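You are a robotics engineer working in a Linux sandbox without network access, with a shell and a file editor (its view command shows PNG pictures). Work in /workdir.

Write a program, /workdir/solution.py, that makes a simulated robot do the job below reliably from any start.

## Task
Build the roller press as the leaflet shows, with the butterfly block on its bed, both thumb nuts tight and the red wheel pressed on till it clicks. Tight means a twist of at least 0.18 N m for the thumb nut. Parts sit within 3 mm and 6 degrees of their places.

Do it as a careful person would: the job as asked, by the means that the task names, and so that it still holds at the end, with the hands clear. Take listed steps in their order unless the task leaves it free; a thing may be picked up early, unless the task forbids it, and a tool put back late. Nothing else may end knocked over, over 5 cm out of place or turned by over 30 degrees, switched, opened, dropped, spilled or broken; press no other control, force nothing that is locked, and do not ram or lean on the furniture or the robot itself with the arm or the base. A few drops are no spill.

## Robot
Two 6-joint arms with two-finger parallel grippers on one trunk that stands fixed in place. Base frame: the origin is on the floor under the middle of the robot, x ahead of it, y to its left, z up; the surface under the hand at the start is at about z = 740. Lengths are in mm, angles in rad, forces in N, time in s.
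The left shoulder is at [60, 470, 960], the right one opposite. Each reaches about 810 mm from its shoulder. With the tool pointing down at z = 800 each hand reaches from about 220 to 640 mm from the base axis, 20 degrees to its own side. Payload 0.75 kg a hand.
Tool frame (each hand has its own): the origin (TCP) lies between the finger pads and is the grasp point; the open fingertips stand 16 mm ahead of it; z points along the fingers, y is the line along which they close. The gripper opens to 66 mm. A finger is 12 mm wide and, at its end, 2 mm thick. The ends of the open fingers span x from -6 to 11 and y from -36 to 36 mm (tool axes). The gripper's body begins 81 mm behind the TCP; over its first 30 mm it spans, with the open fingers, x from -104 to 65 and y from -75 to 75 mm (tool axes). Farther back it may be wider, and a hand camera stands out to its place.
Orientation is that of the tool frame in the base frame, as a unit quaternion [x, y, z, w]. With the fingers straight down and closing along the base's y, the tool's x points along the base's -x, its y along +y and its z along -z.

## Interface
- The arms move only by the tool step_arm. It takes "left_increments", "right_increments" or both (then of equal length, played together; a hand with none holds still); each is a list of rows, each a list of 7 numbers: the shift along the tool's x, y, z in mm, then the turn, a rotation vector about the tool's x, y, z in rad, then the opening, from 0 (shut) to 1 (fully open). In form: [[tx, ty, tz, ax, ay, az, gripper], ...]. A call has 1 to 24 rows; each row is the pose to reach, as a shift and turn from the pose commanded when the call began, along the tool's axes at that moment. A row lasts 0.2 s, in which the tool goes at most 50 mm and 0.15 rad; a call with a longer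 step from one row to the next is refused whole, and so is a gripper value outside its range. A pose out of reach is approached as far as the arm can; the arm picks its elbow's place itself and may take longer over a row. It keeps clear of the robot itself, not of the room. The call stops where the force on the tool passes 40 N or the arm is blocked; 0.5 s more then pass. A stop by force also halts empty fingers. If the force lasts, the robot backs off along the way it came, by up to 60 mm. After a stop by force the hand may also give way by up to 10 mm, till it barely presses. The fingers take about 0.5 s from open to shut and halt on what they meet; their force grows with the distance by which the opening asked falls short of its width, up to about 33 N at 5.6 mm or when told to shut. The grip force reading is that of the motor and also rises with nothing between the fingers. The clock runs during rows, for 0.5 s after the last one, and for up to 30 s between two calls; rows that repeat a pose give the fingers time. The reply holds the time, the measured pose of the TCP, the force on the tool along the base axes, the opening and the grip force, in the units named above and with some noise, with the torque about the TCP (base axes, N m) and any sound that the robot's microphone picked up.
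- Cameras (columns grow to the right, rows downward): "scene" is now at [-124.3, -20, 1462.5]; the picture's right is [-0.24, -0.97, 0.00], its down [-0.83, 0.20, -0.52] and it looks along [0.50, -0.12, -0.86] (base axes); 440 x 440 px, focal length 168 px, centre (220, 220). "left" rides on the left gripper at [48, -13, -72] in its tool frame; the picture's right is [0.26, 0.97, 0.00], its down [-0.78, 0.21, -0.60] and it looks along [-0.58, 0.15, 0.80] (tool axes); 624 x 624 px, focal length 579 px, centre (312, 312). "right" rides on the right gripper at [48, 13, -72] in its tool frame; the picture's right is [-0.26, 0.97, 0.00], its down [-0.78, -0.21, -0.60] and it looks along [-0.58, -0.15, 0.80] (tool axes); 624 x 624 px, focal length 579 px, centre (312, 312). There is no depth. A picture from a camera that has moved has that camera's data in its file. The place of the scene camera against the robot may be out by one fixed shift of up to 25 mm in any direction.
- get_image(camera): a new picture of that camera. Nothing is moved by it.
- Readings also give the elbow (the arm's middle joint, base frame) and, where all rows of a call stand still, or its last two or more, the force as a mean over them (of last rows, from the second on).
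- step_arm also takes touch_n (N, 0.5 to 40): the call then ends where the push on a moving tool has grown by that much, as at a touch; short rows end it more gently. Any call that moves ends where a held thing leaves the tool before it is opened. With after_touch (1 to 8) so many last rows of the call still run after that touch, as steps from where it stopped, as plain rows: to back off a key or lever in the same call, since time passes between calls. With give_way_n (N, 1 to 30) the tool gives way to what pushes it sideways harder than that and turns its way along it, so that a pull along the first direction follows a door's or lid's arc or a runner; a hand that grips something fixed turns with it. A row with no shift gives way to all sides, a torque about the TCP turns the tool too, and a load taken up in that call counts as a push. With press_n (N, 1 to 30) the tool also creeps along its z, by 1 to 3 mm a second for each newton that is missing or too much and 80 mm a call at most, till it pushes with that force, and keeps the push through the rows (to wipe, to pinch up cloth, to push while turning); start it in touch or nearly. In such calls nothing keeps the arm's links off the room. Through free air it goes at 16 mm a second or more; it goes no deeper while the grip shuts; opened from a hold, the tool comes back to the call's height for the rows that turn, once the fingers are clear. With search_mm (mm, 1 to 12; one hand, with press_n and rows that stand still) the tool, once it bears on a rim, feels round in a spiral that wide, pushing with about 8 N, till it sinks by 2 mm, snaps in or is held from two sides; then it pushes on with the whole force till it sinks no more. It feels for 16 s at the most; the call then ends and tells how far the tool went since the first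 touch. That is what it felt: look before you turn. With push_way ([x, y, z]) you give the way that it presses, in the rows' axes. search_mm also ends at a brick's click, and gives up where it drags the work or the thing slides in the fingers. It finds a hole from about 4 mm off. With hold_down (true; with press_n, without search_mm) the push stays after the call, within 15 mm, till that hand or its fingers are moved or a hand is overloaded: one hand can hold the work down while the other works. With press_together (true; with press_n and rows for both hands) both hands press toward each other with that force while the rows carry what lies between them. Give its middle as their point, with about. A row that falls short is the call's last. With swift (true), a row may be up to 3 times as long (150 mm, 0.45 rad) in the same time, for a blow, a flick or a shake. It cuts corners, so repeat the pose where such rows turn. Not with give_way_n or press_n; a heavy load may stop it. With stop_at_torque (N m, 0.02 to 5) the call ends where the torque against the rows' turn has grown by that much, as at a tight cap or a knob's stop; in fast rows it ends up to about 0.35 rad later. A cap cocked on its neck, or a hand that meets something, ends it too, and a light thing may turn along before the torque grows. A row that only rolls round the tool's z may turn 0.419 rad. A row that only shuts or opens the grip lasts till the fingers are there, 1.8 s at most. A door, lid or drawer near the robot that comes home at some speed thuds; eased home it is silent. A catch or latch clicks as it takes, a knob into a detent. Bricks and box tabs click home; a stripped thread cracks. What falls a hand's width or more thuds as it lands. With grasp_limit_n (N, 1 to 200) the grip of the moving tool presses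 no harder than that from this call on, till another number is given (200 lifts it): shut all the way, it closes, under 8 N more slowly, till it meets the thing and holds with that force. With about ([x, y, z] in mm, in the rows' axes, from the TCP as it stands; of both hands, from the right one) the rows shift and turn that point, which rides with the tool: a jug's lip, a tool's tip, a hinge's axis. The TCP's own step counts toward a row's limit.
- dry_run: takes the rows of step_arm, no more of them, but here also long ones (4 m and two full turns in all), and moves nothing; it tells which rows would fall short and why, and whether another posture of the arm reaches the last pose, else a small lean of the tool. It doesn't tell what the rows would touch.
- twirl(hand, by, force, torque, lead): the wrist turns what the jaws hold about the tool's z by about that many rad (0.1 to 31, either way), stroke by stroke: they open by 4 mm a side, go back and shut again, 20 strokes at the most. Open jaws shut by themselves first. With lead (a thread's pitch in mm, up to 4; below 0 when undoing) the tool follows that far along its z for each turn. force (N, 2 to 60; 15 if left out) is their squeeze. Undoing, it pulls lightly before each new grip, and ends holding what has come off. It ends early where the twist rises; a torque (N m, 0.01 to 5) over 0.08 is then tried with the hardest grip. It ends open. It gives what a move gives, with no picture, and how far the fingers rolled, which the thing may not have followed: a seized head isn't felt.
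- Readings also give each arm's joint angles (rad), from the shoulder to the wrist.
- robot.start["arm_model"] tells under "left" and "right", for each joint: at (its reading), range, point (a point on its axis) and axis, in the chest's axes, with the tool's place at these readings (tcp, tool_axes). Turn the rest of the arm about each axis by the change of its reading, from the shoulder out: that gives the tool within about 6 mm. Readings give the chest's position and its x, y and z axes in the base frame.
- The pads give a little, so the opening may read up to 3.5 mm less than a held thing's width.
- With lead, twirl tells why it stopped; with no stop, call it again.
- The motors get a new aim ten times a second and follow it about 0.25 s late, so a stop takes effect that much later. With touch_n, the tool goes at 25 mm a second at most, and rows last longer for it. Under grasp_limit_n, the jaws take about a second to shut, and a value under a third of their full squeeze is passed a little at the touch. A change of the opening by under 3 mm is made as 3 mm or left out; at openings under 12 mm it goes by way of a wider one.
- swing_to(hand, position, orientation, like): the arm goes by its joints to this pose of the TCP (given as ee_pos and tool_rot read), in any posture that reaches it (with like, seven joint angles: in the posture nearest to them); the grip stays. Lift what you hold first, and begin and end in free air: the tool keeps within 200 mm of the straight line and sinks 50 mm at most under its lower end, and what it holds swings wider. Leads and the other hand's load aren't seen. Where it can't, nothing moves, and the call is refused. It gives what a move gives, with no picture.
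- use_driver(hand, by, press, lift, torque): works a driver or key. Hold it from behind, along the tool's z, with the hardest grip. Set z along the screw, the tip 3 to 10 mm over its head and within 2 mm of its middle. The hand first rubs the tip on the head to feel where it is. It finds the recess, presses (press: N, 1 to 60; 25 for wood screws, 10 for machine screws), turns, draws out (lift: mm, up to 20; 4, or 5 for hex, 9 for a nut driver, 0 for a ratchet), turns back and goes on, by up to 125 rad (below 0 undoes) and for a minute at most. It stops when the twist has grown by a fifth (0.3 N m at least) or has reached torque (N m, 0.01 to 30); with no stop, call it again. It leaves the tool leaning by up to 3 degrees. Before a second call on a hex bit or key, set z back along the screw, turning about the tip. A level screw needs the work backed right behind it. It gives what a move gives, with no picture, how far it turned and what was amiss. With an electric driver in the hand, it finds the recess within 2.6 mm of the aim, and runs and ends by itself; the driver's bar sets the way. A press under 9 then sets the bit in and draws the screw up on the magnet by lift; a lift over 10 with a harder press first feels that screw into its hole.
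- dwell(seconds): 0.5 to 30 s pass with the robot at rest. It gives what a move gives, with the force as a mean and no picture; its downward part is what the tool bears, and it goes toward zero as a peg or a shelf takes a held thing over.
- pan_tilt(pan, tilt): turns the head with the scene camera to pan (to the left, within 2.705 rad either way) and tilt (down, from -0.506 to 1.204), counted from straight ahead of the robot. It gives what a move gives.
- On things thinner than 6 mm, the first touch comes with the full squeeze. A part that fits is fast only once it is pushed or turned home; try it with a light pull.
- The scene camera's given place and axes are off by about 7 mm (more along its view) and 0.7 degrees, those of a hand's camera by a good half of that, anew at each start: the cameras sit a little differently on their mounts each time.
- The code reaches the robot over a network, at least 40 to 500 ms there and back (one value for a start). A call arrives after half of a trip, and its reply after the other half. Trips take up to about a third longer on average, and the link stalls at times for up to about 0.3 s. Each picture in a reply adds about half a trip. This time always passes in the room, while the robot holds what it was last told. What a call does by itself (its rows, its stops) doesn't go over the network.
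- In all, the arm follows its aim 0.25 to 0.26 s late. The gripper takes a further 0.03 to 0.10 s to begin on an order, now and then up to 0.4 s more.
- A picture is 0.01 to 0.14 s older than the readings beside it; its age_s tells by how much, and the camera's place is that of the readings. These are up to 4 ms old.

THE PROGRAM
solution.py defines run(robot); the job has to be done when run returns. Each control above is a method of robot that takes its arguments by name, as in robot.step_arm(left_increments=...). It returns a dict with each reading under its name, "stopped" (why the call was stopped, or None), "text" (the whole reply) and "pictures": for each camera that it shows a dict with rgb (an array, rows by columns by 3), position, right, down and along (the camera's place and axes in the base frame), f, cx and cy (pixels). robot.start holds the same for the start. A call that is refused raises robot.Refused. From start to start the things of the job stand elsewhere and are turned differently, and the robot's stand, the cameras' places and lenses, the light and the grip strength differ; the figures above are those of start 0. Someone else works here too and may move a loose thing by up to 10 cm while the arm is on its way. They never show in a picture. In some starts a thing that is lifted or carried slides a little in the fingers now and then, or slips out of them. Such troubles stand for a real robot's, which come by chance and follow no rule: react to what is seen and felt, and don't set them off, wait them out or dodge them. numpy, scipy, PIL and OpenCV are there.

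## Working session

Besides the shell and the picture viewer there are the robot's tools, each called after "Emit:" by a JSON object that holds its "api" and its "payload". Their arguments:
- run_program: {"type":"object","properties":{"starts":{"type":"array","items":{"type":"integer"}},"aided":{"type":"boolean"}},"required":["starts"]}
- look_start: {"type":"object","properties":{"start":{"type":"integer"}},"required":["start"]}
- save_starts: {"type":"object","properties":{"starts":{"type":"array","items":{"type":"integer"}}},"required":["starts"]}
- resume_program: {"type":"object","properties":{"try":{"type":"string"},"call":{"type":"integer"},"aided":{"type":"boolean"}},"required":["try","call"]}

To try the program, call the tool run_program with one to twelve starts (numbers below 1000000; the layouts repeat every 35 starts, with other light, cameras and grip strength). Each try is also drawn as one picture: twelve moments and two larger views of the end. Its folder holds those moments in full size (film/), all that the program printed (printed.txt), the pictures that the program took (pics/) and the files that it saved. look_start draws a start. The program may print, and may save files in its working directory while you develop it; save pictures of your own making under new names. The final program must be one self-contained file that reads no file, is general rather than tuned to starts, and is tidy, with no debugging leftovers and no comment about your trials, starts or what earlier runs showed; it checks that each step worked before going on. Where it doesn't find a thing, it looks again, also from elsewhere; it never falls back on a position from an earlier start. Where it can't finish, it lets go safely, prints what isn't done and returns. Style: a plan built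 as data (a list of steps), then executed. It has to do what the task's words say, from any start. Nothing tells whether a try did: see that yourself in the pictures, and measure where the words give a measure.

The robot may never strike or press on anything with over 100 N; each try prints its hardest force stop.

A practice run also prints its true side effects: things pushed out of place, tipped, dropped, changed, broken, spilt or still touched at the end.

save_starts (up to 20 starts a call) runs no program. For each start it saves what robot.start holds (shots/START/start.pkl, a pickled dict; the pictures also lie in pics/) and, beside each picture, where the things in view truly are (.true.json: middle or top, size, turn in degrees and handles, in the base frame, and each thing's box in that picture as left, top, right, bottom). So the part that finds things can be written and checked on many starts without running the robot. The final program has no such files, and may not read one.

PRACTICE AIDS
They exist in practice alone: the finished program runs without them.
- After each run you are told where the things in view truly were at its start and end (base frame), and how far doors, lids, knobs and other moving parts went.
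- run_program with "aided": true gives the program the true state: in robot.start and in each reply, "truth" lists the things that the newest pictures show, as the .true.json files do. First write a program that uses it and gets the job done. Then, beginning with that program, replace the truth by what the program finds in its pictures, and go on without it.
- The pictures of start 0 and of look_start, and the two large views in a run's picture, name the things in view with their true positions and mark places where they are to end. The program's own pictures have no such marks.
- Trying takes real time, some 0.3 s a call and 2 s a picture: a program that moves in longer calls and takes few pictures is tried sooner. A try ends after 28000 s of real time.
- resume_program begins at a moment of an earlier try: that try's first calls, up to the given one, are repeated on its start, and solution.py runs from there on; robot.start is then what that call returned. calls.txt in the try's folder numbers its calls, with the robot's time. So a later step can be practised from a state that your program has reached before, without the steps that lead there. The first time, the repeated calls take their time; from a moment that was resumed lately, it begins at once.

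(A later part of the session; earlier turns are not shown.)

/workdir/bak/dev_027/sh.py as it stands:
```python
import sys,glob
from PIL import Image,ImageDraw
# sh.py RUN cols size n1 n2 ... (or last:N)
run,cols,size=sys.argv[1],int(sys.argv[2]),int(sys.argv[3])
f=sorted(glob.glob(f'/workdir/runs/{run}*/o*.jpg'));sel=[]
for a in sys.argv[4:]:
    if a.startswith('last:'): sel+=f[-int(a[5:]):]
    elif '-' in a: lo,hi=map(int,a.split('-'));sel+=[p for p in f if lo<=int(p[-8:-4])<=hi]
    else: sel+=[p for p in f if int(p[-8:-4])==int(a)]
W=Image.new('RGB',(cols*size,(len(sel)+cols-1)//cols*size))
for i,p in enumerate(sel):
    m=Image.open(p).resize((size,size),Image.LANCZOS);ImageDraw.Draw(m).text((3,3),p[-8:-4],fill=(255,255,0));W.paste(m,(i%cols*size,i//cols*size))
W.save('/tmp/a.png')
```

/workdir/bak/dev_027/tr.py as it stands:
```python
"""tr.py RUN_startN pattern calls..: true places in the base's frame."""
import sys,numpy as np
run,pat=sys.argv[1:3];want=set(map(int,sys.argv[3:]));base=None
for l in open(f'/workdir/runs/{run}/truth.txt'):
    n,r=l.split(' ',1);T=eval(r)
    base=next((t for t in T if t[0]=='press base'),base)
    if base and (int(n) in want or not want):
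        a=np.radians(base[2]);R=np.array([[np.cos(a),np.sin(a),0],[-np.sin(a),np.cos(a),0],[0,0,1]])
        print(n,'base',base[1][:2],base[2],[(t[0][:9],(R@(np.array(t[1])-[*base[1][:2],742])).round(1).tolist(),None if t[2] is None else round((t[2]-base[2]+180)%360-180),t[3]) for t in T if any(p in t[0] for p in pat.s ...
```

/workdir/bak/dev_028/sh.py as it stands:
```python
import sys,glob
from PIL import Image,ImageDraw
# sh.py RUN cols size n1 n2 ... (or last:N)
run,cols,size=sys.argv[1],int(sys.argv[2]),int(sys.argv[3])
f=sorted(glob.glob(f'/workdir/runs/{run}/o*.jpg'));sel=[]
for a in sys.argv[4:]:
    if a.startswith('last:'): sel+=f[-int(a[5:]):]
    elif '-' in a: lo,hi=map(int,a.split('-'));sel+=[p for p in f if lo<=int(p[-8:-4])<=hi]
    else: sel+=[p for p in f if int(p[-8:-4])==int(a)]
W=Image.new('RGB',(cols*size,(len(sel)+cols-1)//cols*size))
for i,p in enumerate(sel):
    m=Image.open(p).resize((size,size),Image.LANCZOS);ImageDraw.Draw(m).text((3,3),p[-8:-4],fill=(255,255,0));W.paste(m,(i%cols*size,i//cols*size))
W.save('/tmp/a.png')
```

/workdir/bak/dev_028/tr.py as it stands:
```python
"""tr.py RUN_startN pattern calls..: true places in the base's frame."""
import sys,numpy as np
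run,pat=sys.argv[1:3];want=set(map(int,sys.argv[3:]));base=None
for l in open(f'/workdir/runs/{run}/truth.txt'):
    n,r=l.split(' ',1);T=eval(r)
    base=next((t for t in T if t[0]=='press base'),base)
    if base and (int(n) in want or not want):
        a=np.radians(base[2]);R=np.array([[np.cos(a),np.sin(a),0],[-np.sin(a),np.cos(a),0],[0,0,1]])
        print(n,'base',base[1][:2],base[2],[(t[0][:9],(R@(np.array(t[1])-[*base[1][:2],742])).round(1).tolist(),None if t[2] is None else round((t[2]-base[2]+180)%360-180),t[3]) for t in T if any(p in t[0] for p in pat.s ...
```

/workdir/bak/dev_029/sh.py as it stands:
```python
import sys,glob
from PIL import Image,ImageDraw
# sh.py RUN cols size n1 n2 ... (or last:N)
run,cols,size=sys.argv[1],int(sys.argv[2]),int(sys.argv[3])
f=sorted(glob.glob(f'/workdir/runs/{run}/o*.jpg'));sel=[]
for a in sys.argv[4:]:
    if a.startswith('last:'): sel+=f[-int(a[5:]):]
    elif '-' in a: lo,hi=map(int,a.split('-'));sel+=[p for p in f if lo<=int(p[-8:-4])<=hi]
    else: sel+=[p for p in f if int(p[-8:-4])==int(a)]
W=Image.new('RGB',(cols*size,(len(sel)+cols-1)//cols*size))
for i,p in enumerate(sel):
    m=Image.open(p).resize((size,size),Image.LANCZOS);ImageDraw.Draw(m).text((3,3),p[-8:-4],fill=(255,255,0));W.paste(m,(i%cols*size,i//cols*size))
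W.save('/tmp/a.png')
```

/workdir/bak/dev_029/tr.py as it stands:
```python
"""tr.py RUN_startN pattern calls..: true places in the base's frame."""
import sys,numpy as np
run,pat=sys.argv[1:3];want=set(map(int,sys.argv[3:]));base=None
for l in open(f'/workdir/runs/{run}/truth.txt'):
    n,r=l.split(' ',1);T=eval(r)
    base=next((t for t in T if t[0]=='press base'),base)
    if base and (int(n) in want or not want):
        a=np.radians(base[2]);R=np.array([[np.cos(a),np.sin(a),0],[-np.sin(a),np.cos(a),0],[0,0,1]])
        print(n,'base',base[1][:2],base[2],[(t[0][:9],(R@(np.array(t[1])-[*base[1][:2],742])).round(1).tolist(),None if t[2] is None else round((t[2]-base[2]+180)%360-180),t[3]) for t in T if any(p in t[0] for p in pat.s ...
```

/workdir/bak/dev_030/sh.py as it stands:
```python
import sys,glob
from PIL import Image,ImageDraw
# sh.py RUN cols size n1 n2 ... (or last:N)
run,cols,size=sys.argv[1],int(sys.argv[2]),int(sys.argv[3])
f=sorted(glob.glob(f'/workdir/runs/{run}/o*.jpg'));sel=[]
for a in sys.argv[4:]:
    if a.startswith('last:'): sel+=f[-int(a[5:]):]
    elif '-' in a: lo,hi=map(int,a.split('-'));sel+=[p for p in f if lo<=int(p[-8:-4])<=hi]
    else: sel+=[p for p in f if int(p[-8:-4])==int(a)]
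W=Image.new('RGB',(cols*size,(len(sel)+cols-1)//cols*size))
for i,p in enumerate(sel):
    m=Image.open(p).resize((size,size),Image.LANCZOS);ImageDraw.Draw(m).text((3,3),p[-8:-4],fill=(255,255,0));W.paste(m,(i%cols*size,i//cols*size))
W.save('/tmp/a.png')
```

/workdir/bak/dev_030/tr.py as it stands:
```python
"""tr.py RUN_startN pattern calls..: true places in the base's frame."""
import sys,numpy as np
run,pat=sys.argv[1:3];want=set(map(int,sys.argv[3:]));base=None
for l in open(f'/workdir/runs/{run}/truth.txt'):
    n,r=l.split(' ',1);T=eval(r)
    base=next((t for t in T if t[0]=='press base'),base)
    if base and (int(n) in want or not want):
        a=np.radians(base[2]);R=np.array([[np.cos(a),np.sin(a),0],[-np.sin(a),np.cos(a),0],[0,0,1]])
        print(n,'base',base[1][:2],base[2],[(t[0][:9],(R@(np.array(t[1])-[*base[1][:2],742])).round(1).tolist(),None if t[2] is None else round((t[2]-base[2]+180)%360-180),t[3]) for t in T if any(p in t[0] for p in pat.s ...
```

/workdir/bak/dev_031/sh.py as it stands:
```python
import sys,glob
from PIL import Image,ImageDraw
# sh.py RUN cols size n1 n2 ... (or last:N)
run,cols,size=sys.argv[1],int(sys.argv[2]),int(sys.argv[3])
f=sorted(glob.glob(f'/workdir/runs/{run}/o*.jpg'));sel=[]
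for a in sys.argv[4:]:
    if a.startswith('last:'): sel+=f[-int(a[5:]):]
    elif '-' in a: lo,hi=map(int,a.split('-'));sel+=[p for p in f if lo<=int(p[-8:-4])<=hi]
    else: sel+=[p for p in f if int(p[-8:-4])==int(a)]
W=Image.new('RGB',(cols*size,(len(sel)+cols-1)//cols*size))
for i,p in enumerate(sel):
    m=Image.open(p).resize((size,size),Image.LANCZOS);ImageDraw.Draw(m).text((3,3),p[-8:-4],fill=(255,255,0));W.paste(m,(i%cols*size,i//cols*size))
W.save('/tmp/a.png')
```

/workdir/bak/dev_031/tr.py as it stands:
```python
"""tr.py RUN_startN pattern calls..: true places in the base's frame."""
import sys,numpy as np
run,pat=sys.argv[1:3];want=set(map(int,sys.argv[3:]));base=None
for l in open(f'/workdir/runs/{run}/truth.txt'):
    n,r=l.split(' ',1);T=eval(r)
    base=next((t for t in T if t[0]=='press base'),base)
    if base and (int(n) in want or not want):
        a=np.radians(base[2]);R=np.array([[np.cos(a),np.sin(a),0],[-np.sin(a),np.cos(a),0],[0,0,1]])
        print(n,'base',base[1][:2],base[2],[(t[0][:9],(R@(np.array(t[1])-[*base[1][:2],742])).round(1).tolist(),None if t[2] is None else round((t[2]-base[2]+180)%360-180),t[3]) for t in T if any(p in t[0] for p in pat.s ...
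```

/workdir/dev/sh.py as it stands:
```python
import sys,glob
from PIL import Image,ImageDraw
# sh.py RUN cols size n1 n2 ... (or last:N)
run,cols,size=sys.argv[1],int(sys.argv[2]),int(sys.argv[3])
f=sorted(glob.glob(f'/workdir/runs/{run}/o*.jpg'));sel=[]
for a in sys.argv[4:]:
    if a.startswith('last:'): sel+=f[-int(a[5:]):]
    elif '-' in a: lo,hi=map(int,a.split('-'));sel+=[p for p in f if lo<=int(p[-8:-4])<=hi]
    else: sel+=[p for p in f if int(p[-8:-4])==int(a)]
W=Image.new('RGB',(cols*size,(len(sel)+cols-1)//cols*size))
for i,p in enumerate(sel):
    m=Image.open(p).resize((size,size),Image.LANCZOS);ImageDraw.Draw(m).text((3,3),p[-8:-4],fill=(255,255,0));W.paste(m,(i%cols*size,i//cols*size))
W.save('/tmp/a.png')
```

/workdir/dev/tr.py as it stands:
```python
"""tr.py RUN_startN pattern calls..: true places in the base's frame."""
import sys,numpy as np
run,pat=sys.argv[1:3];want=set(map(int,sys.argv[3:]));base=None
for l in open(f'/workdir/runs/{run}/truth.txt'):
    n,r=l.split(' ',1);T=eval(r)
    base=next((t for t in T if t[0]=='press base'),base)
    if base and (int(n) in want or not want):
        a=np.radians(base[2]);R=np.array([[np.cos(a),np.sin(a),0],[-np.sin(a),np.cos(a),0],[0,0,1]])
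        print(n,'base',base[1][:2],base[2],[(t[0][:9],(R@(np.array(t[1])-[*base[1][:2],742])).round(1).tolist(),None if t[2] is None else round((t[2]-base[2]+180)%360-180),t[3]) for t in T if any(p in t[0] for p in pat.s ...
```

View /tmp/a.png

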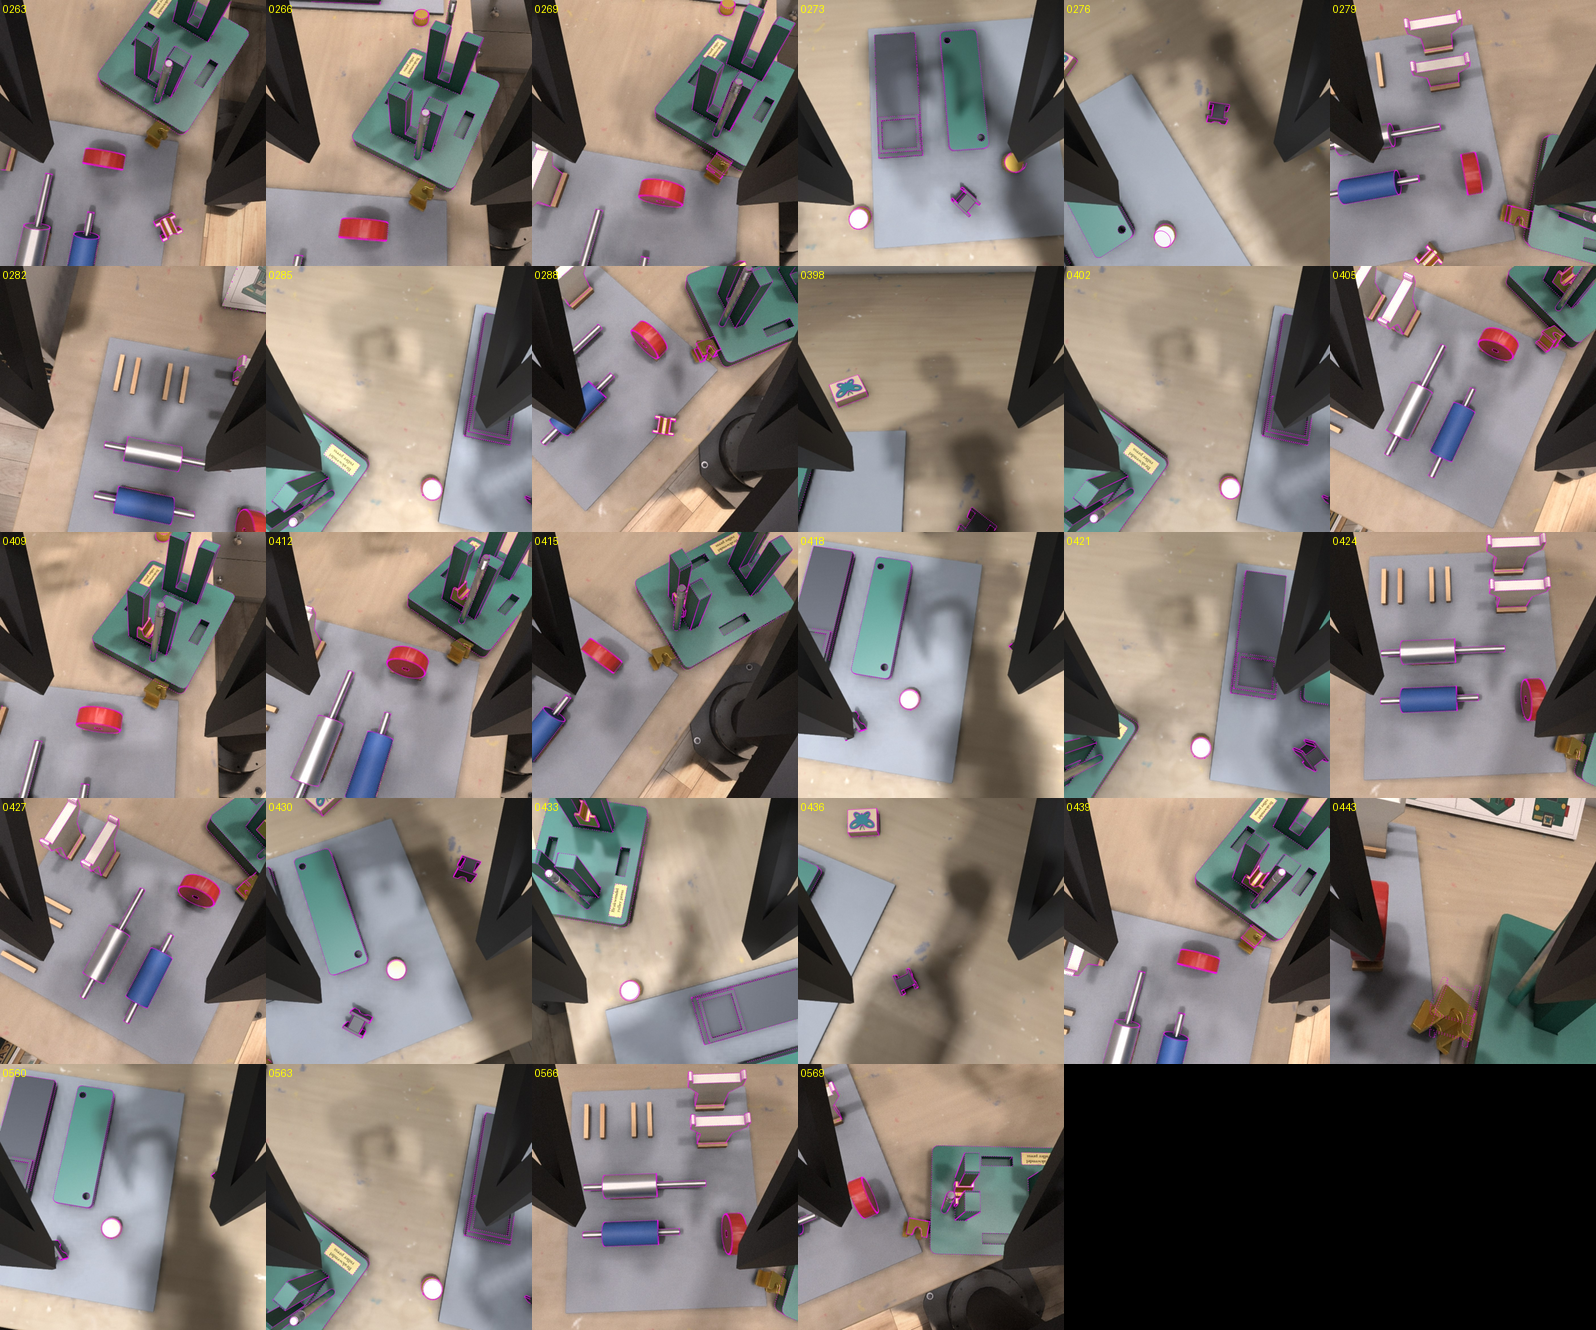

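```bash
cd /workdir/dev; awk '{n=substr($1,2)+0} n>=462 && n<=700' ../runs/031_start75/log.txt | cut -c1-150 | grep -v "see l base\|CHECKPOINT" | head -120
```

```text
[462 794] release ['off -0.1 0.5 -0.2 0.1 -0.4 -0.1'] F 6.7 -8.7 -2.3 w 11.2
[467 802]   see r base e76 p99 s46 u1 | bed r e55 p79 s90 u3 off -0.8 -0.7 0.9 -1.2 -0.7 -0.3
[468 802] DONE bed rest off 0.5 -0.2 1.2 -0.7 -0.4 -0.1
[468 802] STEP 6 bed rest
[468 802] take left bed rest lean 27 w 12 584.7 123.8 738.4 -2.2 -3.4 92.1
[471 810]   exam bed rest e13 p99 s73 u3 584.7 123.8 738.4 -2.2 -3.4 92.1
[471 810] FORGET bed rest 583.6 122.0 768.9
[471 810] TROUBLE the bed rest is not where it was
[472 812] STEP 6 bed rest
[478 823] take left bed rest lean 21 w 12 581.1 111.9 744.9 -3.0 0.7 89.7
[480 830]   exam bed rest e65 p100 s100 u1 578.2 112.9 744.5 -0.2 -0.7 90.0
[482 832]   see l bed r e52 p100 s100 u3 578.2 113.0 745.5 -0.2 -0.5 90.1
[482 832] TROUBLE a pose is out of reach
[483 834] release [] F 8.2 -6.2 -1.0 w 21.8
[487 840] STEP 6 bed rest
[487 840] take left bed rest lean 29 w 12 578.2 113.0 745.5 -0.2 -0.5 90.1
[490 849]   exam bed rest e52 p96 s89 u8 578.1 112.2 745.7 -0.1 -0.0 90.1
[492 851]   see l bed r e45 p99 s92 u2 578.1 112.2 745.7 -0.1 -0.0 90.1
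[495 856]   took 11.4 2.4 -2.0 2.8 0.2 0.0 -0.4
[497 858]   see l bed r e58 p92 s58 u4 579.2 110.3 766.0 1.0 1.3 89.7
[501 869]   see l bed r e59 p94 s58 u1 437.9 -60.5 760.0 -0.3 0.2 99.5
[502 872] release ['438.7 -59.8 739.0 0.0 0.2 99.9'] F -0.6 1.4 3.7 w 11.4
[507 879]   exam bed rest e61 p97 s87 u1 438.8 -61.2 738.0 0.0 1.4 100.1
[507 879] take right bed rest lean 1 w 12 438.8 -61.2 738.0 0.0 1.4 100.1
[512 893]   exam bed rest e68 p100 s78 u7 438.2 -60.0 738.3 -0.0 1.1 100.2
[514 895]   see r bed r e51 p100 s90 u4 438.1 -59.7 738.5 -0.0 0.9 100.2
[517 900]   took 10.9 0.1 -0.1 1.3 -0.2 0.4 0.0
[519 902]   see r bed r e55 p99 s53 u2 438.5 -57.3 761.8 -0.7 0.4 100.2
[524 917]   see r bed r e55 p97 s53 u1 off 0.9 -0.6 27.7 0.1 -0.6 0.2
[528 924]   see r base e67 p99 s10 u5 | bed r e55 p99 s53 u1 off 2.2 -0.8 24.0 0.3 -0.6 0.5
[528 924]   attend eyes 2 q 1.1 0.5 1.6 -0.0 1.0 -0.7
[529 927]    bring 19 ['off 0.4 -0.4 19.1 -0.1 -0.5 0.4'] F -3.4 -5.3 1.3 w 10.9
[531 927]   see r base e74 p94 s5 u4 | bed r e53 p97 s53 u1 off 0.6 0.1 19.1 0.0 -0.5 0.4
[532 930]    adv ['off -0.2 1.3 10.9 0.1 -0.3 0.2'] F -0.9 -1.0 8.5 w 10.9
[534 930]   see r base e85 p94 s5 u3 | bed r e49 p96 s51 u9 off 2.1 1.3 10.7 0.4 -1.4 0.2
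[535 932]    adv ['off 1.1 2.0 10.5 0.3 -1.0 0.1'] F -2.7 -5.2 16.3 w 10.9
[537 932]   see r base e85 p91 s5 u2 | bed r e48 p96 s51 u6 off 1.3 1.9 10.5 0.3 -0.2 0.3
[537 932]   not in bed rest 0.0 0.0 0.0
[539 936]    bring 23 ['off -0.4 -0.1 23.1 -0.1 -0.2 0.0'] F 0.2 -0.7 -5.9 w 10.9
[541 936]   see r base e74 p99 s5 u2 | bed r e53 p96 s53 u3 off 0.3 0.0 23.1 -0.1 -0.7 0.2
[542 939]    bring 19 ['off -1.2 0.9 22.0 0.1 -0.0 0.3'] F 4.3 7.3 -1.9 w 10.9
[544 939]   see r base e58 p86 s5 u2 | bed r e55 p95 s53 u1 off -1.1 0.7 22.0 0.1 -0.1 0.3
[545 941]    bring 17 ['off -0.1 -0.1 17.8 -0.1 -0.1 0.1'] F 0.2 1.0 2.0 w 10.9
[547 941]   see r base e70 p95 s5 u1 | bed r e53 p97 s53 u1 off -0.1 0.1 17.7 -0.1 -0.1 -0.0
[548 944]    adv ['off -0.4 0.2 10.9 -0.2 -0.0 -0.1'] F -0.8 -2.0 8.0 w 10.9
[550 944]   see r base e86 p95 s5 u1 | bed r e52 p95 s53 u2 off -0.4 0.3 11.0 -0.3 0.1 -0.1
[551 947]    adv ['off -1.1 0.6 10.8 -0.2 0.3 0.2'] F -0.5 -2.8 15.9 w 10.9
[553 947]   see r base e76 p97 s5 u2 | bed r e49 p97 s54 u1 off -0.5 0.4 10.3 -0.3 0.2 0.2
[553 947]   not in bed rest -0.8 0.4 0.0
[555 951]    bring 23 ['off -1.0 0.1 22.4 -0.4 -0.0 -0.0'] F 1.2 -0.1 -3.9 w 10.9
[557 951]   see r base e65 p89 s5 u2 | bed r e51 p96 s53 u3 off 0.3 0.1 22.7 -0.2 -1.3 -0.2
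[561 956]   see r base e57 p90 s5 u10 | bed r e51 p95 s53 u1 off -0.3 0.9 24.6 -0.1 -1.0 -0.3
[561 956]   attend eyes 2 q 1.1 0.5 1.6 0.0 1.0 -0.7
[562 958]    bring 19 ['off -1.0 0.3 19.9 0.1 -0.2 0.0'] F 2.9 8.1 -2.8 w 10.9
[564 958]   see r base e57 p90 s5 u2 | bed r e48 p95 s53 u1 off -1.1 0.5 19.9 0.1 -0.0 -0.0
[565 961]    adv ['off 0.8 -0.5 10.7 -0.4 -0.4 -0.0'] F -1.2 -3.3 7.6 w 10.9
[567 961]   see r base e86 p89 s5 u2 | bed r e45 p96 s45 u5 off -0.1 0.1 10.5 -0.2 1.0 -0.0
[568 964]    adv ['off -1.2 0.9 10.1 0.1 1.2 -0.1'] F 0.0 -2.2 15.1 w 10.9
[570 964]   see r base e73 p94 s5 u0 | bed r e51 p94 s53 u8 off -1.7 0.5 10.4 -0.2 1.2 0.0
[570 964]   not in bed rest -1.5 -0.7 0.0
[572 968]    bring 23 ['off 0.1 -0.2 23.0 -0.2 0.0 -0.1'] F -0.9 0.9 -5.1 w 10.9
[574 968]   see r base e74 p94 s5 u5 | bed r e53 p95 s53 u7 off 1.1 -0.3 22.7 -0.4 0.1 0.1
[575 970]    bring 19 ['off -0.3 0.1 19.9 -0.1 -0.0 -0.0'] F 1.4 1.3 1.7 w 10.9
[577 970]   see r base e71 p98 s5 u4 | bed r e54 p94 s53 u1 off -0.2 0.1 19.7 -0.1 -0.0 -0.0
[578 974]    adv ['off -0.3 -0.3 10.7 -0.2 -0.2 0.0'] F 0.8 -1.5 8.7 w 10.9
[580 974]   see r base e89 p90 s4 u6 | bed r e43 p94 s42 u7 off 0.8 0.3 10.2 0.1 -0.2 -0.2
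[581 976]    adv ['off -0.7 0.7 10.5 0.2 0.0 -0.3'] F -0.3 -3.1 15.0 w 10.9
[583 976]   see r base e88 p87 s5 u3 | bed r e52 p95 s53 u7 off -0.7 0.6 10.3 -0.0 0.1 -0.2
[583 976]   not in bed rest -1.2 -0.7 0.0
[585 980]    bring 23 ['off -0.7 0.5 22.8 0.0 -0.1 0.1'] F 1.3 -0.1 -4.9 w 10.9
[587 980]   see r base e71 p97 s5 u5 | bed r e53 p95 s53 u8 off 0.4 0.5 22.5 -0.1 -0.0 0.2
[588 983]    bring 19 ['off -0.2 0.0 19.9 0.1 -0.1 0.3'] F 1.1 0.0 2.5 w 10.9
[590 983]   see r base e60 p98 s5 u3 | bed r e54 p96 s53 u1 off -0.3 0.0 19.7 0.0 -0.0 0.2
[591 986]    adv ['off -0.3 -0.7 10.3 -0.0 -0.0 0.1'] F -1.2 -3.7 7.6 w 10.9
[593 986]   see r base e86 p98 s7 u1 | bed r e44 p97 s44 u2 off -0.9 -0.4 10.4 -0.0 0.3 -0.1
[594 988]    adv ['off -1.2 -0.3 10.4 -0.0 0.3 -0.1'] F -1.7 -2.4 14.2 w 10.9
[596 988]   see r base e90 p92 s5 u0 | bed r e43 p96 s44 u2 off -0.6 -0.0 10.4 0.2 0.1 -0.3
[596 988]   not in bed rest -1.6 -0.9 0.0
[598 993]    bring 23 ['off -1.0 0.1 23.4 -0.1 -0.3 -0.0'] F -0.4 -0.1 -4.4 w 10.9
[600 993]   see r base e71 p100 s5 u3 | bed r e54 p96 s53 u7 off 0.1 -0.4 23.1 -0.5 -0.3 0.2
[604 996]   see r base e65 p98 s5 u4 | bed r e56 p96 s53 u0 off -0.5 0.3 24.3 -0.5 -0.1 0.2
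[604 996]   attend eyes 2 q 1.1 0.5 1.6 -0.0 1.0 -0.6
[605 999]    bring 19 ['off -0.4 0.5 19.8 -0.2 -0.2 0.0'] F 0.1 0.7 2.7 w 10.9
[607 999]   see r base e78 p94 s5 u4 | bed r e54 p96 s53 u1 off -0.3 0.3 19.7 -0.2 -0.2 0.1
[608 1002]    adv ['off 0.1 -1.4 10.9 -0.3 -0.5 0.2'] F -0.6 -2.7 7.6 w 10.9
[610 1002]   see r base e88 p89 s3 u1 | bed r e37 p94 s45 u2 off 0.0 -1.1 10.4 -0.4 -0.2 0.2
[611 1004]    adv ['off -0.3 -1.0 10.3 -0.4 -0.2 0.2'] F -1.4 -4.3 13.9 w 10.9
[613 1004]   see r base e87 p88 s3 u0 | bed r e36 p94 s45 u2 off 0.4 -0.7 10.0 -0.4 -0.1 0.1
[613 1004]   not in bed rest -1.3 -1.5 0.0
[615 1009]    bring 23 ['off -0.3 0.2 23.0 -0.1 -0.2 -0.0'] F 1.0 0.9 -4.4 w 10.9
[617 1009]   see r base e68 p97 s5 u3 | bed r e54 p96 s53 u13 off 0.5 -0.3 23.0 -0.3 -0.3 0.2
[618 1011]    bring 19 ['off -1.0 0.3 20.2 0.1 0.2 0.2'] F 0.9 1.0 2.2 w 10.9
[620 1011]   see r base e60 p86 s5 u1 | bed r e52 p96 s53 u2 off -1.1 0.5 20.0 0.2 0.1 0.2
[621 1014]    adv ['off -0.1 -0.9 10.4 -0.1 -0.3 0.1'] F 0.1 -1.1 7.8 w 10.9
[623 1014]   see r base e90 p91 s4 u1 | bed r e44 p95 s44 u1 off 0.3 -0.1 10.5 0.1 -0.5 -0.1
[624 1017]    adv ['off -1.7 1.1 10.4 0.4 -0.1 -0.1'] F -0.7 -1.0 15.1 w 10.9
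[626 1017]   see r base e85 p86 s5 u1 | bed r e48 p95 s54 u10 off -0.9 0.7 9.6 0.0 0.1 0.2
[626 1017]   ENTERED bed rest -0.4 -0.9 -0.0
[627 1019]    bring -0.5 ['off -3.0 2.0 9.4 0.4 0.5 0.3'] F -0.9 -2.2 18.4 w 10.9
[629 1019]   see r base e66 p90 s5 u3 | bed r e53 p96 s53 u9 off -2.2 1.7 9.3 0.1 0.2 0.3
[631 1023]    bring 9.8 ['off -0.2 0.1 10.0 -0.0 -0.1 0.2'] F 3.7 7.2 -2.9 w 10.9
[633 1023]   see r base e85 p89 s5 u2 | bed r e49 p96 s54 u3 off -0.6 0.5 10.5 -0.0 0.0 0.1
[634 1026]    bring -1.5 ['off -2.4 2.3 10.1 0.5 0.4 0.2'] F -2.8 -4.3 19.9 w 10.9
[636 1026]   see r base e72 p82 s5 u4 | bed r e53 p96 s53 u7 off -1.1 2.2 9.5 0.4 0.3 0.1
[638 1030]    bring 9.8 ['off 0.0 0.7 10.0 0.2 -0.1 0.2'] F 1.7 5.0 -3.9 w 10.9
[640 1030]   see r base e84 p85 s4 u2 | bed r e45 p96 s52 u8 off 0.6 1.2 10.3 0.4 -0.4 0.1
[641 1034]    bring -2.5 ['off -2.7 2.4 10.2 0.6 0.5 0.4'] F -3.0 -4.0 20.6 w 10.9
[643 1034]   see r base e77 p83 s5 u3 | bed r e54 p97 s53 u17 off -1.1 1.9 9.0 -0.2 0.0 0.5
[645 1038]    bring 9.8 ['off 0.0 0.1 11.1 -0.2 -0.3 0.3'] F 4.4 8.3 -2.5 w 10.9
[647 1038]   see r base e79 p89 s9 u3 | bed r e53 p98 s55 u3 off -0.6 0.4 11.6 -0.2 -0.2 0.4
[648 1041]    bring -2.5 ['off -2.1 0.8 9.6 0.6 0.4 0.3'] F -1.8 -3.8 21.3 w 10.9
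[650 1041]   see r base e79 p85 s9 u4 | bed r e53 p99 s55 u9 off -0.9 0.8 9.4 0.1 0.2 0.1
[652 1044]    bring 9.8 ['off 0.1 -0.0 9.9 -0.1 -0.1 0.2'] F 3.5 6.1 -4.0 w 10.9
[654 1044]   see r base e80 p88 s9 u5 | bed r e49 p99 s53 u5 off -0.2 0.5 10.4 -0.2 0.2 0.2
[655 1048]    bring -2.5 ['off -3.1 2.8 10.1 0.7 0.9 -0.1'] F -1.3 -3.7 22.0 w 10.9
[657 1048]   see r base e74 p80 s10 u5 | bed r e54 p100 s55 u6 off -1.2 2.1 9.3 0.4 0.3 -0.1
[659 1052]    bring 9.8 ['off -0.9 1.5 9.8 0.3 0.1 -0.1'] F 2.9 5.9 -3.5 w 10.9
[661 1052]   see r base e74 p83 s9 u5 | bed r e54 p99 s55 u8 off -0.8 1.5 10.1 0.5 0.0 0.0
[662 1055]    bring -2.5 ['off -3.2 1.7 9.6 0.7 0.6 0.3'] F -0.9 -2.4 20.7 w 10.9
[664 1055]   see r base e63 p84 s9 u2 | bed r e57 p99 s55 u10 off -2.3 1.4 9.3 0.4 0.2 0.3
```

```bash
cd /workdir/dev; python3 tr.py 031_start75 'bed rest' | awk '$1>480' | cut -c1-170 | awk 'NR%3==0' | head -50
```

```text
497 base [336.0, -66.0] -82.0 [('bed rest', [0.0, 50.5, 39.0], 0, 0)]
519 base [336.0, -66.0] -82.0 [('bed rest', [7.1, 101.0, 52.0], 2, 1), ('bed rest', [0.0, 50.5, 39.0], 0, 0)]
528 base [336.0, -66.0] -82.0 [('bed rest', [2.0, -50.8, 64.0], -180, 1), ('bed rest', [0.0, 50.5, 39.0], 0, 0)]
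533 base [336.0, -66.0] -82.0 [('bed rest', [-0.7, -48.4, 51.0], -180, 1), ('bed rest', [0.0, 50.5, 39.0], 0, 0)]
537 base [336.0, -66.0] -82.0 [('bed rest', [-1.7, -48.2, 50.0], -180, 0), ('bed rest', [0.0, 50.5, 39.0], 0, 0)]
543 base [336.0, -66.0] -82.0 [('bed rest', [-3.8, -48.9, 62.0], -180, 0), ('bed rest', [0.0, 50.5, 39.0], 0, 0)]
547 base [336.0, -66.0] -82.0 [('bed rest', [-2.9, -49.1, 57.0], 179, 0), ('bed rest', [0.0, 50.5, 39.0], 0, 0)]
552 base [336.0, -66.0] -82.0 [('bed rest', [-3.8, -48.9, 50.0], -180, 1), ('bed rest', [0.0, 50.5, 39.0], 0, 0)]
557 base [336.0, -66.0] -82.0 [('bed rest', [-3.8, -48.9, 63.0], -180, 0), ('bed rest', [0.0, 50.5, 39.0], 0, 0)]
563 base [336.0, -66.0] -82.0 [('bed rest', [-3.8, -48.9, 60.0], -180, 1), ('bed rest', [0.0, 50.5, 39.0], 0, 0)]
567 base [336.0, -66.0] -82.0 [('bed rest', [-2.0, -50.2, 50.0], -180, 1), ('bed rest', [0.0, 50.5, 39.0], 0, 0)]
573 base [336.0, -66.0] -82.0 [('bed rest', [-2.0, -50.2, 62.0], -180, 0), ('bed rest', [0.0, 50.5, 39.0], 0, 0)]
577 base [336.0, -66.0] -82.0 [('bed rest', [-3.0, -50.1, 59.0], -180, 0), ('bed rest', [0.0, 50.5, 39.0], 0, 0)]
582 base [336.0, -66.0] -82.0 [('bed rest', [-4.0, -49.9, 50.0], -180, 0), ('bed rest', [0.0, 50.5, 39.0], 0, 0)]
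587 base [336.0, -66.0] -82.0 [('bed rest', [-3.8, -48.9, 63.0], -180, 0), ('bed rest', [0.0, 50.5, 39.0], 0, 0)]
592 base [336.0, -66.0] -82.0 [('bed rest', [-4.1, -50.9, 51.0], -180, 1), ('bed rest', [0.0, 50.5, 39.0], 0, 0)]
596 base [336.0, -66.0] -82.0 [('bed rest', [-4.1, -50.9, 51.0], -180, 1), ('bed rest', [0.0, 50.5, 39.0], 0, 0)]
603 base [336.0, -66.0] -82.0 [('bed rest', [-5.0, -49.8, 65.0], -180, 0), ('bed rest', [0.0, 50.5, 39.0], 0, 0)]
607 base [336.0, -66.0] -82.0 [('bed rest', [-4.0, -49.9, 60.0], -180, 1), ('bed rest', [0.0, 50.5, 39.0], 0, 0)]
612 base [336.0, -66.0] -82.0 [('bed rest', [-4.1, -50.9, 51.0], -180, 1), ('bed rest', [0.0, 50.5, 39.0], 0, 0)]
617 base [336.0, -66.0] -82.0 [('bed rest', [-4.0, -49.9, 64.0], -180, 1), ('bed rest', [0.0, 50.5, 39.0], 0, 0)]
622 base [336.0, -66.0] -82.0 [('bed rest', [-4.1, -50.9, 51.0], -180, 1), ('bed rest', [0.0, 50.5, 39.0], 0, 0)]
626 base [336.0, -66.0] -82.0 [('bed rest', [-5.0, -49.8, 50.0], -180, 1), ('bed rest', [0.0, 50.5, 39.0], 0, 0)]
632 base [336.0, -66.0] -82.0 [('bed rest', [-4.0, -49.9, 51.0], -180, 1), ('bed rest', [0.0, 50.5, 39.0], 0, 0)]
636 base [336.0, -66.0] -82.0 [('bed rest', [-5.7, -47.7, 50.0], -180, 1), ('bed rest', [0.0, 50.5, 39.0], 0, 0)]
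642 base [336.0, -66.0] -82.0 [('bed rest', [-6.8, -48.5, 50.0], -180, 0), ('bed rest', [0.0, 50.5, 39.0], 0, 0)]
647 base [336.0, -66.0] -82.0 [('bed rest', [-5.0, -49.8, 52.0], -180, 1), ('bed rest', [0.0, 50.5, 39.0], 0, 0)]
653 base [336.0, -66.0] -82.0 [('bed rest', [-4.0, -49.9, 51.0], -180, 1), ('bed rest', [0.0, 50.5, 39.0], 0, 0)]
657 base [336.0, -66.0] -82.0 [('bed rest', [-6.8, -48.5, 50.0], -180, 1), ('bed rest', [0.0, 50.5, 39.0], 0, 0)]
663 base [336.0, -66.0] -82.0 [('bed rest', [-7.0, -49.5, 50.0], -180, 1), ('bed rest', [0.0, 50.5, 39.0], 0, 0)]
668 base [336.0, -66.0] -82.0 [('bed rest', [-5.0, -49.8, 51.0], -180, 1), ('bed rest', [0.0, 50.5, 39.0], 0, 0)]
674 base [336.0, -66.0] -82.0 [('bed rest', [-5.1, -50.8, 51.0], -180, 1), ('bed rest', [0.0, 50.5, 39.0], 0, 0)]
678 base [336.0, -66.0] -82.0 [('bed rest', [-6.8, -48.5, 50.0], -180, 2), ('bed rest', [0.0, 50.5, 39.0], 0, 0)]
691 base [336.0, -66.0] -82.0 [('bed rest', [14.3, -49.5, 40.0], -179, 59), ('bed rest', [0.0, 50.5, 39.0], 0, 0)]
696 base [336.0, -66.0] -82.0 [('bed rest', [14.3, -49.5, 40.0], -179, 59), ('bed rest', [0.0, 50.5, 39.0], 0, 0)]
708 base [336.0, -66.0] -82.0 [('bed rest', [14.4, -48.5, 41.0], 179, 59), ('bed rest', [0.0, 50.5, 39.0], 0, 0)]
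712 base [336.0, -66.0] -82.0 [('bed rest', [14.4, -48.5, 40.0], 179, 59), ('bed rest', [0.0, 50.5, 39.0], 0, 0)]
718 base [336.0, -66.0] -82.0 [('bed rest', [16.4, -48.8, 41.0], 179, 58), ('bed rest', [0.0, 50.5, 39.0], 0, 0)]
723 base [336.0, -66.0] -82.0 [('bed rest', [18.4, -49.0, 46.0], 179, 57), ('bed rest', [0.0, 50.5, 39.0], 0, 0)]
729 base [336.0, -66.0] -82.0 [('bed rest', [17.4, -48.9, 47.0], 178, 52), ('bed rest', [0.0, 50.5, 39.0], 0, 0)]
733 base [336.0, -66.0] -82.0 [('bed rest', [15.4, -48.6, 42.0], 178, 52), ('bed rest', [0.0, 50.5, 39.0], 0, 0)]
739 base [336.0, -66.0] -82.0 [('bed rest', [15.4, -48.6, 42.0], 178, 51), ('bed rest', [0.0, 50.5, 39.0], 0, 0)]
744 base [336.0, -66.0] -82.0 [('bed rest', [18.4, -49.0, 47.0], 178, 50), ('bed rest', [0.0, 50.5, 39.0], 0, 0)]
750 base [336.0, -66.0] -82.0 [('bed rest', [19.3, -49.2, 47.0], 178, 51), ('bed rest', [0.0, 50.5, 39.0], 0, 0)]
754 base [336.0, -66.0] -82.0 [('bed rest', [16.4, -48.8, 42.0], 179, 50), ('bed rest', [0.0, 50.5, 39.0], 0, 0)]
760 base [336.0, -66.0] -82.0 [('bed rest', [16.4, -48.8, 42.0], -180, 51), ('bed rest', [0.0, 50.5, 39.0], 0, 0)]
767 base [336.0, -66.0] -82.0 [('bed rest', [15.2, -49.6, 40.0], -180, 59), ('bed rest', [0.0, 50.5, 39.0], 0, 0)]
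778 base [336.0, -66.0] -82.0 [('bed rest', [15.2, -49.6, 40.0], -180, 59), ('bed rest', [0.0, 50.5, 39.0], 0, 0)]
785 base [336.0, -66.0] -82.0 [('bed rest', [15.2, -49.6, 40.0], -180, 59), ('bed rest', [0.0, 50.5, 39.0], 0, 0)]
794 base [336.0, -66.0] -82.0 [('bed rest', [15.2, -49.6, 40.0], -180, 59), ('bed rest', [0.0, 50.5, 39.0], 0, 0)]
```

```bash
cd /workdir/dev; awk '{n=substr($1,2)+0} n>=520 && n<=700' ../runs/031_start75/log.txt | cut -c1-150 | grep "see l" | head -24;  awk '{n=substr($1,2)+0} n>=676 && n<=810' ../runs/031_start75/log.txt | cut -c1-150 | head -60; python3 sh.py 031_start75 4 400 527 528 533 534 546 547 595 596 683 684 690 691
```

```text
[527 924]   see l base e88 p100 s62 u1 | bed r e61 p93 s80 u2 off 1.7 -1.0 24.3 0.2 -0.5 0.3
[530 927]   see l base e87 p99 s63 u1 | bed r e60 p90 s89 u5 off 0.6 -0.1 19.1 -0.0 -0.5 0.4
[533 930]   see l base e88 p96 s60 u1 | bed r e71 p90 s75 u2 off 1.4 1.4 11.5 0.5 -1.8 0.3
[536 932]   see l base e89 p100 s61 u1 | bed r e74 p92 s76 u1 off 0.5 1.9 11.2 0.3 -0.4 0.1
[540 936]   see l base e88 p100 s61 u0 | bed r e75 p97 s77 u0 off -0.0 0.1 23.4 -0.1 -0.7 -0.1
[543 939]   see l base e88 p100 s63 u1 | bed r e71 p97 s86 u2 off -1.1 0.8 22.1 0.1 -0.2 0.3
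[546 941]   see l base e88 p100 s61 u0 | bed r e68 p96 s91 u3 off -0.1 0.1 17.8 -0.1 -0.2 0.0
[549 944]   see l base e87 p100 s60 u0 | bed r e70 p93 s75 u0 off -0.6 0.0 11.1 -0.4 0.3 -0.2
[552 947]   see l base e89 p100 s58 u0 | bed r e71 p90 s73 u1 off -1.7 0.4 11.1 -0.2 0.2 0.1
[556 951]   see l base e89 p100 s61 u0 | bed r e67 p97 s79 u2 off -0.5 0.3 23.2 -0.0 -1.2 -0.2
[560 956]   see l base e81 p100 s57 u1 | bed r e74 p90 s69 u7 off -0.3 1.3 24.7 -0.0 -1.0 -0.3
[563 958]   see l base e81 p100 s57 u1 | bed r e72 p93 s71 u9 off -1.1 0.7 20.0 0.1 -0.0 0.0
[566 961]   see l base e81 p100 s57 u1 | bed r e79 p82 s56 u1 off -0.0 0.2 10.5 -0.2 1.0 -0.0
[569 964]   see l base e80 p98 s55 u1 | bed r e75 p84 s61 u1 off -0.5 1.1 10.1 -0.1 0.9 -0.2
[573 968]   see l base e81 p100 s57 u0 | bed r e82 p95 s66 u1 off 1.0 0.0 23.2 -0.3 -0.2 -0.1
[576 970]   see l base e81 p100 s58 u1 | bed r e78 p94 s70 u2 off -0.3 0.2 19.9 -0.0 -0.1 -0.1
[579 974]   see l base e78 p100 s57 u1 | bed r e74 p86 s61 u1 off 0.4 0.3 10.6 0.1 -0.3 -0.2
[582 976]   see l base e80 p100 s56 u0 | bed r e73 p88 s60 u0 off -0.1 1.1 10.1 0.2 -0.1 -0.4
[586 980]   see l base e80 p100 s57 u0 | bed r e77 p97 s66 u0 off -0.4 0.9 23.1 0.1 -0.1 -0.0
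[589 983]   see l base e81 p100 s58 u1 | bed r e79 p97 s70 u3 off -0.3 0.3 19.9 0.1 -0.1 0.2
[592 986]   see l base e81 p100 s54 u0 | bed r e72 p88 s54 u0 off -0.6 -0.3 10.2 -0.0 0.3 -0.1
[595 988]   see l base e81 p100 s56 u0 | bed r e73 p86 s53 u0 off -0.8 -0.0 10.4 0.2 0.1 -0.2
[599 993]   see l base e80 p100 s57 u0 | bed r e76 p96 s65 u1 off -0.2 0.0 23.6 -0.3 -0.4 0.1
[603 996]   see l base e81 p100 s58 u1 | bed r e76 p96 s69 u4 off -0.7 0.5 24.5 -0.4 -0.2 0.1
[676 1068]    bring -2.5 ['off -2.0 1.9 9.3 0.8 0.7 0.1'] F -1.2 -2.6 20.6 w 10.9
[677 1068]   see l base e82 p97 s56 u0 | bed r e72 p88 s62 u1 off -1.6 2.5 9.0 1.2 0.4 0.1
[678 1068]   see r base e78 p79 s9 u3 | bed r e51 p99 s55 u16 off -1.1 2.0 8.6 0.5 0.7 0.2
[678 1068] release ['off -1.1 2.0 8.6 0.5 0.7 0.2'] F -1.2 -2.6 20.6 w 10.9
[683 1077]   see l base e74 p97 s56 u0 | bed r e19 p70 s87 u4 off -0.6 1.3 7.2 0.4 0.5 0.1
[684 1077]   SHOVED base 0.23->0.61
[684 1077]   see r base e61 p90 s25 u1 | bed r e17 p70 s59 u4 off -0.6 1.3 7.2 0.4 0.5 0.1
[684 1077] TROUBLE the bed rest does not sit right
[685 1079] STEP 6 bed rest
[691 1088]   see l base e84 p98 s61 u25 | bed r e44 p80 s92 u7 off -0.6 1.3 7.5 0.5 0.3 0.1
[692 1088]   see r base e72 p88 s54 u8 | bed r e26 p71 s96 u12 off -0.7 1.3 7.5 0.5 0.3 0.1
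[694 1088] TRACE off -0.7 1.3 7.5 0.5 0.3 0.1
[695 1088]   see l base e86 p99 s61 u2 | bed r e46 p80 s92 u3 off -4.0 -0.2 4.6 -0.2 -0.3 -0.3
[696 1088]   see r base e73 p88 s53 u2 | bed r e24 p73 s90 u3 off -4.1 -0.3 4.6 -0.2 -0.3 -0.3
[696 1088] BEHOLD False 2 0.46
[696 1088] take right bed rest lean 0 w 12 287.5 -67.7 753.2 -0.3 -0.2 -82.3
[700 1105]   see r bed r e24 p76 s85 u6 off -4.1 -0.3 4.6 -0.2 -0.3 -0.3
[702 1107]   see r bed r e23 p70 s71 u9 off -4.1 -0.3 4.6 -0.2 -0.3 -0.3
[705 1112]   took 10.7 -1.0 -0.3 1.5 -0.1 0.0 0.2
[708 1119]   see l base e85 p98 s58 u4 | bed r e39 p70 s72 u2 off -4.5 0.1 5.3 -0.3 -0.3 -0.1
[709 1119]   see r base none | bed r e26 p70 s40 u3 off -4.5 0.1 5.3 -0.3 -0.3 -0.1
[709 1119]   attend eyes 2 q 1.1 0.6 1.6 -0.0 1.0 2.5
[710 1121]    bring -0.5 ['off -4.5 0.1 4.4 0.1 0.3 -0.1'] F 2.9 7.4 0.9 w 10.7
[711 1121]   see l base e84 p97 s57 u1 | bed r e33 p70 s69 u7 off -4.3 0.1 4.3 0.1 0.3 -0.1
[712 1121]   see r base none | bed r e27 p70 s45 u2 off -4.3 0.1 4.3 0.1 0.3 -0.1
[714 1125]    bring 7.823490104392311 ['off -1.5 0.2 8.6 0.1 0.3 0.2'] F 3.2 6.1 -3.7 w 10.7
[715 1125]   see l base e85 p98 s57 u1 | bed r e43 p70 s69 u8 off -1.5 -0.1 8.6 0.1 0.3 0.1
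[716 1125]   see r base none | bed r e31 p70 s53 u5 off -1.5 -0.1 8.6 0.1 0.3 0.1
[717 1128]    bring -1.5 ['off -3.2 0.1 4.9 0.3 0.6 0.5'] F -0.9 1.4 8.0 w 10.7
[718 1128]   see l base e85 p97 s57 u0 | bed r e43 p70 s67 u13 off -3.2 -0.2 4.9 0.3 0.6 0.4
[719 1128]   see r base none | bed r e33 p70 s47 u4 off -3.2 -0.2 4.9 0.3 0.6 0.4
[721 1132]    bring 8.77674320521272 ['off -0.7 -0.2 9.4 0.1 0.0 0.3'] F 0.3 -0.3 -3.7 w 10.7
[722 1132]   see l base e85 p96 s58 u0 | bed r e50 p70 s65 u5 off -0.5 -0.2 9.4 0.1 0.0 0.2
[723 1132]   see r base none | bed r e32 p70 s53 u6 off -0.5 -0.2 9.4 0.1 0.0 0.2
[724 1135]    bring -2.5 ['off -4.9 -0.1 4.2 0.4 0.8 0.4'] F -1.9 2.6 10.5 w 10.7
[725 1135]   see l base e84 p97 s57 u0 | bed r e47 p70 s67 u12 off -5.0 -0.1 4.2 0.4 0.8 0.4
[726 1135]   see r base none | bed r e28 p70 s40 u1 off -5.0 -0.1 4.2 0.4 0.8 0.4
[728 1139]    bring 7.504040701067052 ['off -3.5 0.4 9.4 0.3 0.3 0.4'] F 0.9 3.5 -5.0 w 10.7
[729 1139]   see l base e85 p96 s57 u0 | bed r e41 p70 s57 u3 off -3.7 0.8 9.4 0.3 0.3 0.5
[730 1139]   see r base none | bed r e28 p70 s42 u1 off -3.7 0.8 9.4 0.3 0.3 0.5
[731 1142]    bring -2.5 ['off -5.2 0.3 4.2 0.2 1.0 0.4'] F -1.2 2.4 8.7 w 10.7
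[732 1142]   see l base e85 p98 s56 u0 | bed r e40 p70 s63 u11 off -5.1 0.3 4.2 0.2 1.0 0.4
[733 1142]   see r base none | bed r e30 p70 s40 u1 off -5.1 0.3 4.2 0.2 1.0 0.4
[735 1146]    bring 7.487503016418974 ['off -2.5 0.5 8.8 0.1 0.3 0.1'] F 0.7 3.3 -4.5 w 10.7
[736 1146]   see l base e86 p97 s58 u0 | bed r e41 p70 s65 u4 off -2.5 0.6 8.8 0.1 0.3 0.1
[737 1146]   see r base none | bed r e35 p70 s43 u4 off -2.5 0.6 8.8 0.1 0.3 0.1
[738 1149]    bring -2.5 ['off -5.7 0.4 3.9 0.3 1.1 0.4'] F -1.3 3.4 10.1 w 10.7
[739 1149]   see l base e86 p98 s56 u0 | bed r e37 p70 s63 u7 off -5.7 0.3 3.9 0.3 1.1 0.4
[740 1149]   see r base none | bed r e27 p70 s41 u2 off -5.7 0.3 3.9 0.3 1.1 0.4
[742 1153]    bring 6.9761147102925385 ['off -1.9 0.2 8.7 -0.0 0.3 0.2'] F 1.1 1.7 -4.3 w 10.7
[743 1153]   see l base e86 p97 s57 u0 | bed r e41 p70 s66 u4 off -1.9 0.3 8.7 -0.0 0.3 0.2
[744 1153]   see r base none | bed r e22 p70 s46 u2 off -1.9 0.3 8.7 -0.0 0.3 0.2
[745 1155]    bring -2.5 ['off -5.0 0.3 4.3 0.4 0.9 0.3'] F -0.2 3.2 7.9 w 10.7
[746 1155]   see l base e85 p97 s56 u0 | bed r e40 p70 s64 u8 off -5.1 0.2 4.3 0.4 0.9 0.3
[747 1155]   see r base none | bed r e26 p70 s45 u1 off -5.1 0.2 4.3 0.4 0.9 0.3
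[749 1159]    bring 7.675918136277522 ['off -1.4 0.1 8.8 -0.0 0.2 0.0'] F -0.3 0.3 -4.7 w 10.7
[750 1159]   see l base e86 p97 s58 u0 | bed r e40 p70 s58 u10 off -1.2 0.3 8.8 -0.0 0.2 0.1
[751 1159]   see r base none | bed r e26 p70 s40 u3 off -1.2 0.3 8.8 -0.0 0.2 0.1
[752 1162]    bring -2.5 ['off -4.7 0.5 4.3 0.6 0.8 0.6'] F -3.6 0.5 8.9 w 10.7
[753 1162]   see l base e85 p97 s56 u0 | bed r e45 p70 s55 u2 off -4.8 0.4 4.3 0.6 0.8 0.6
```

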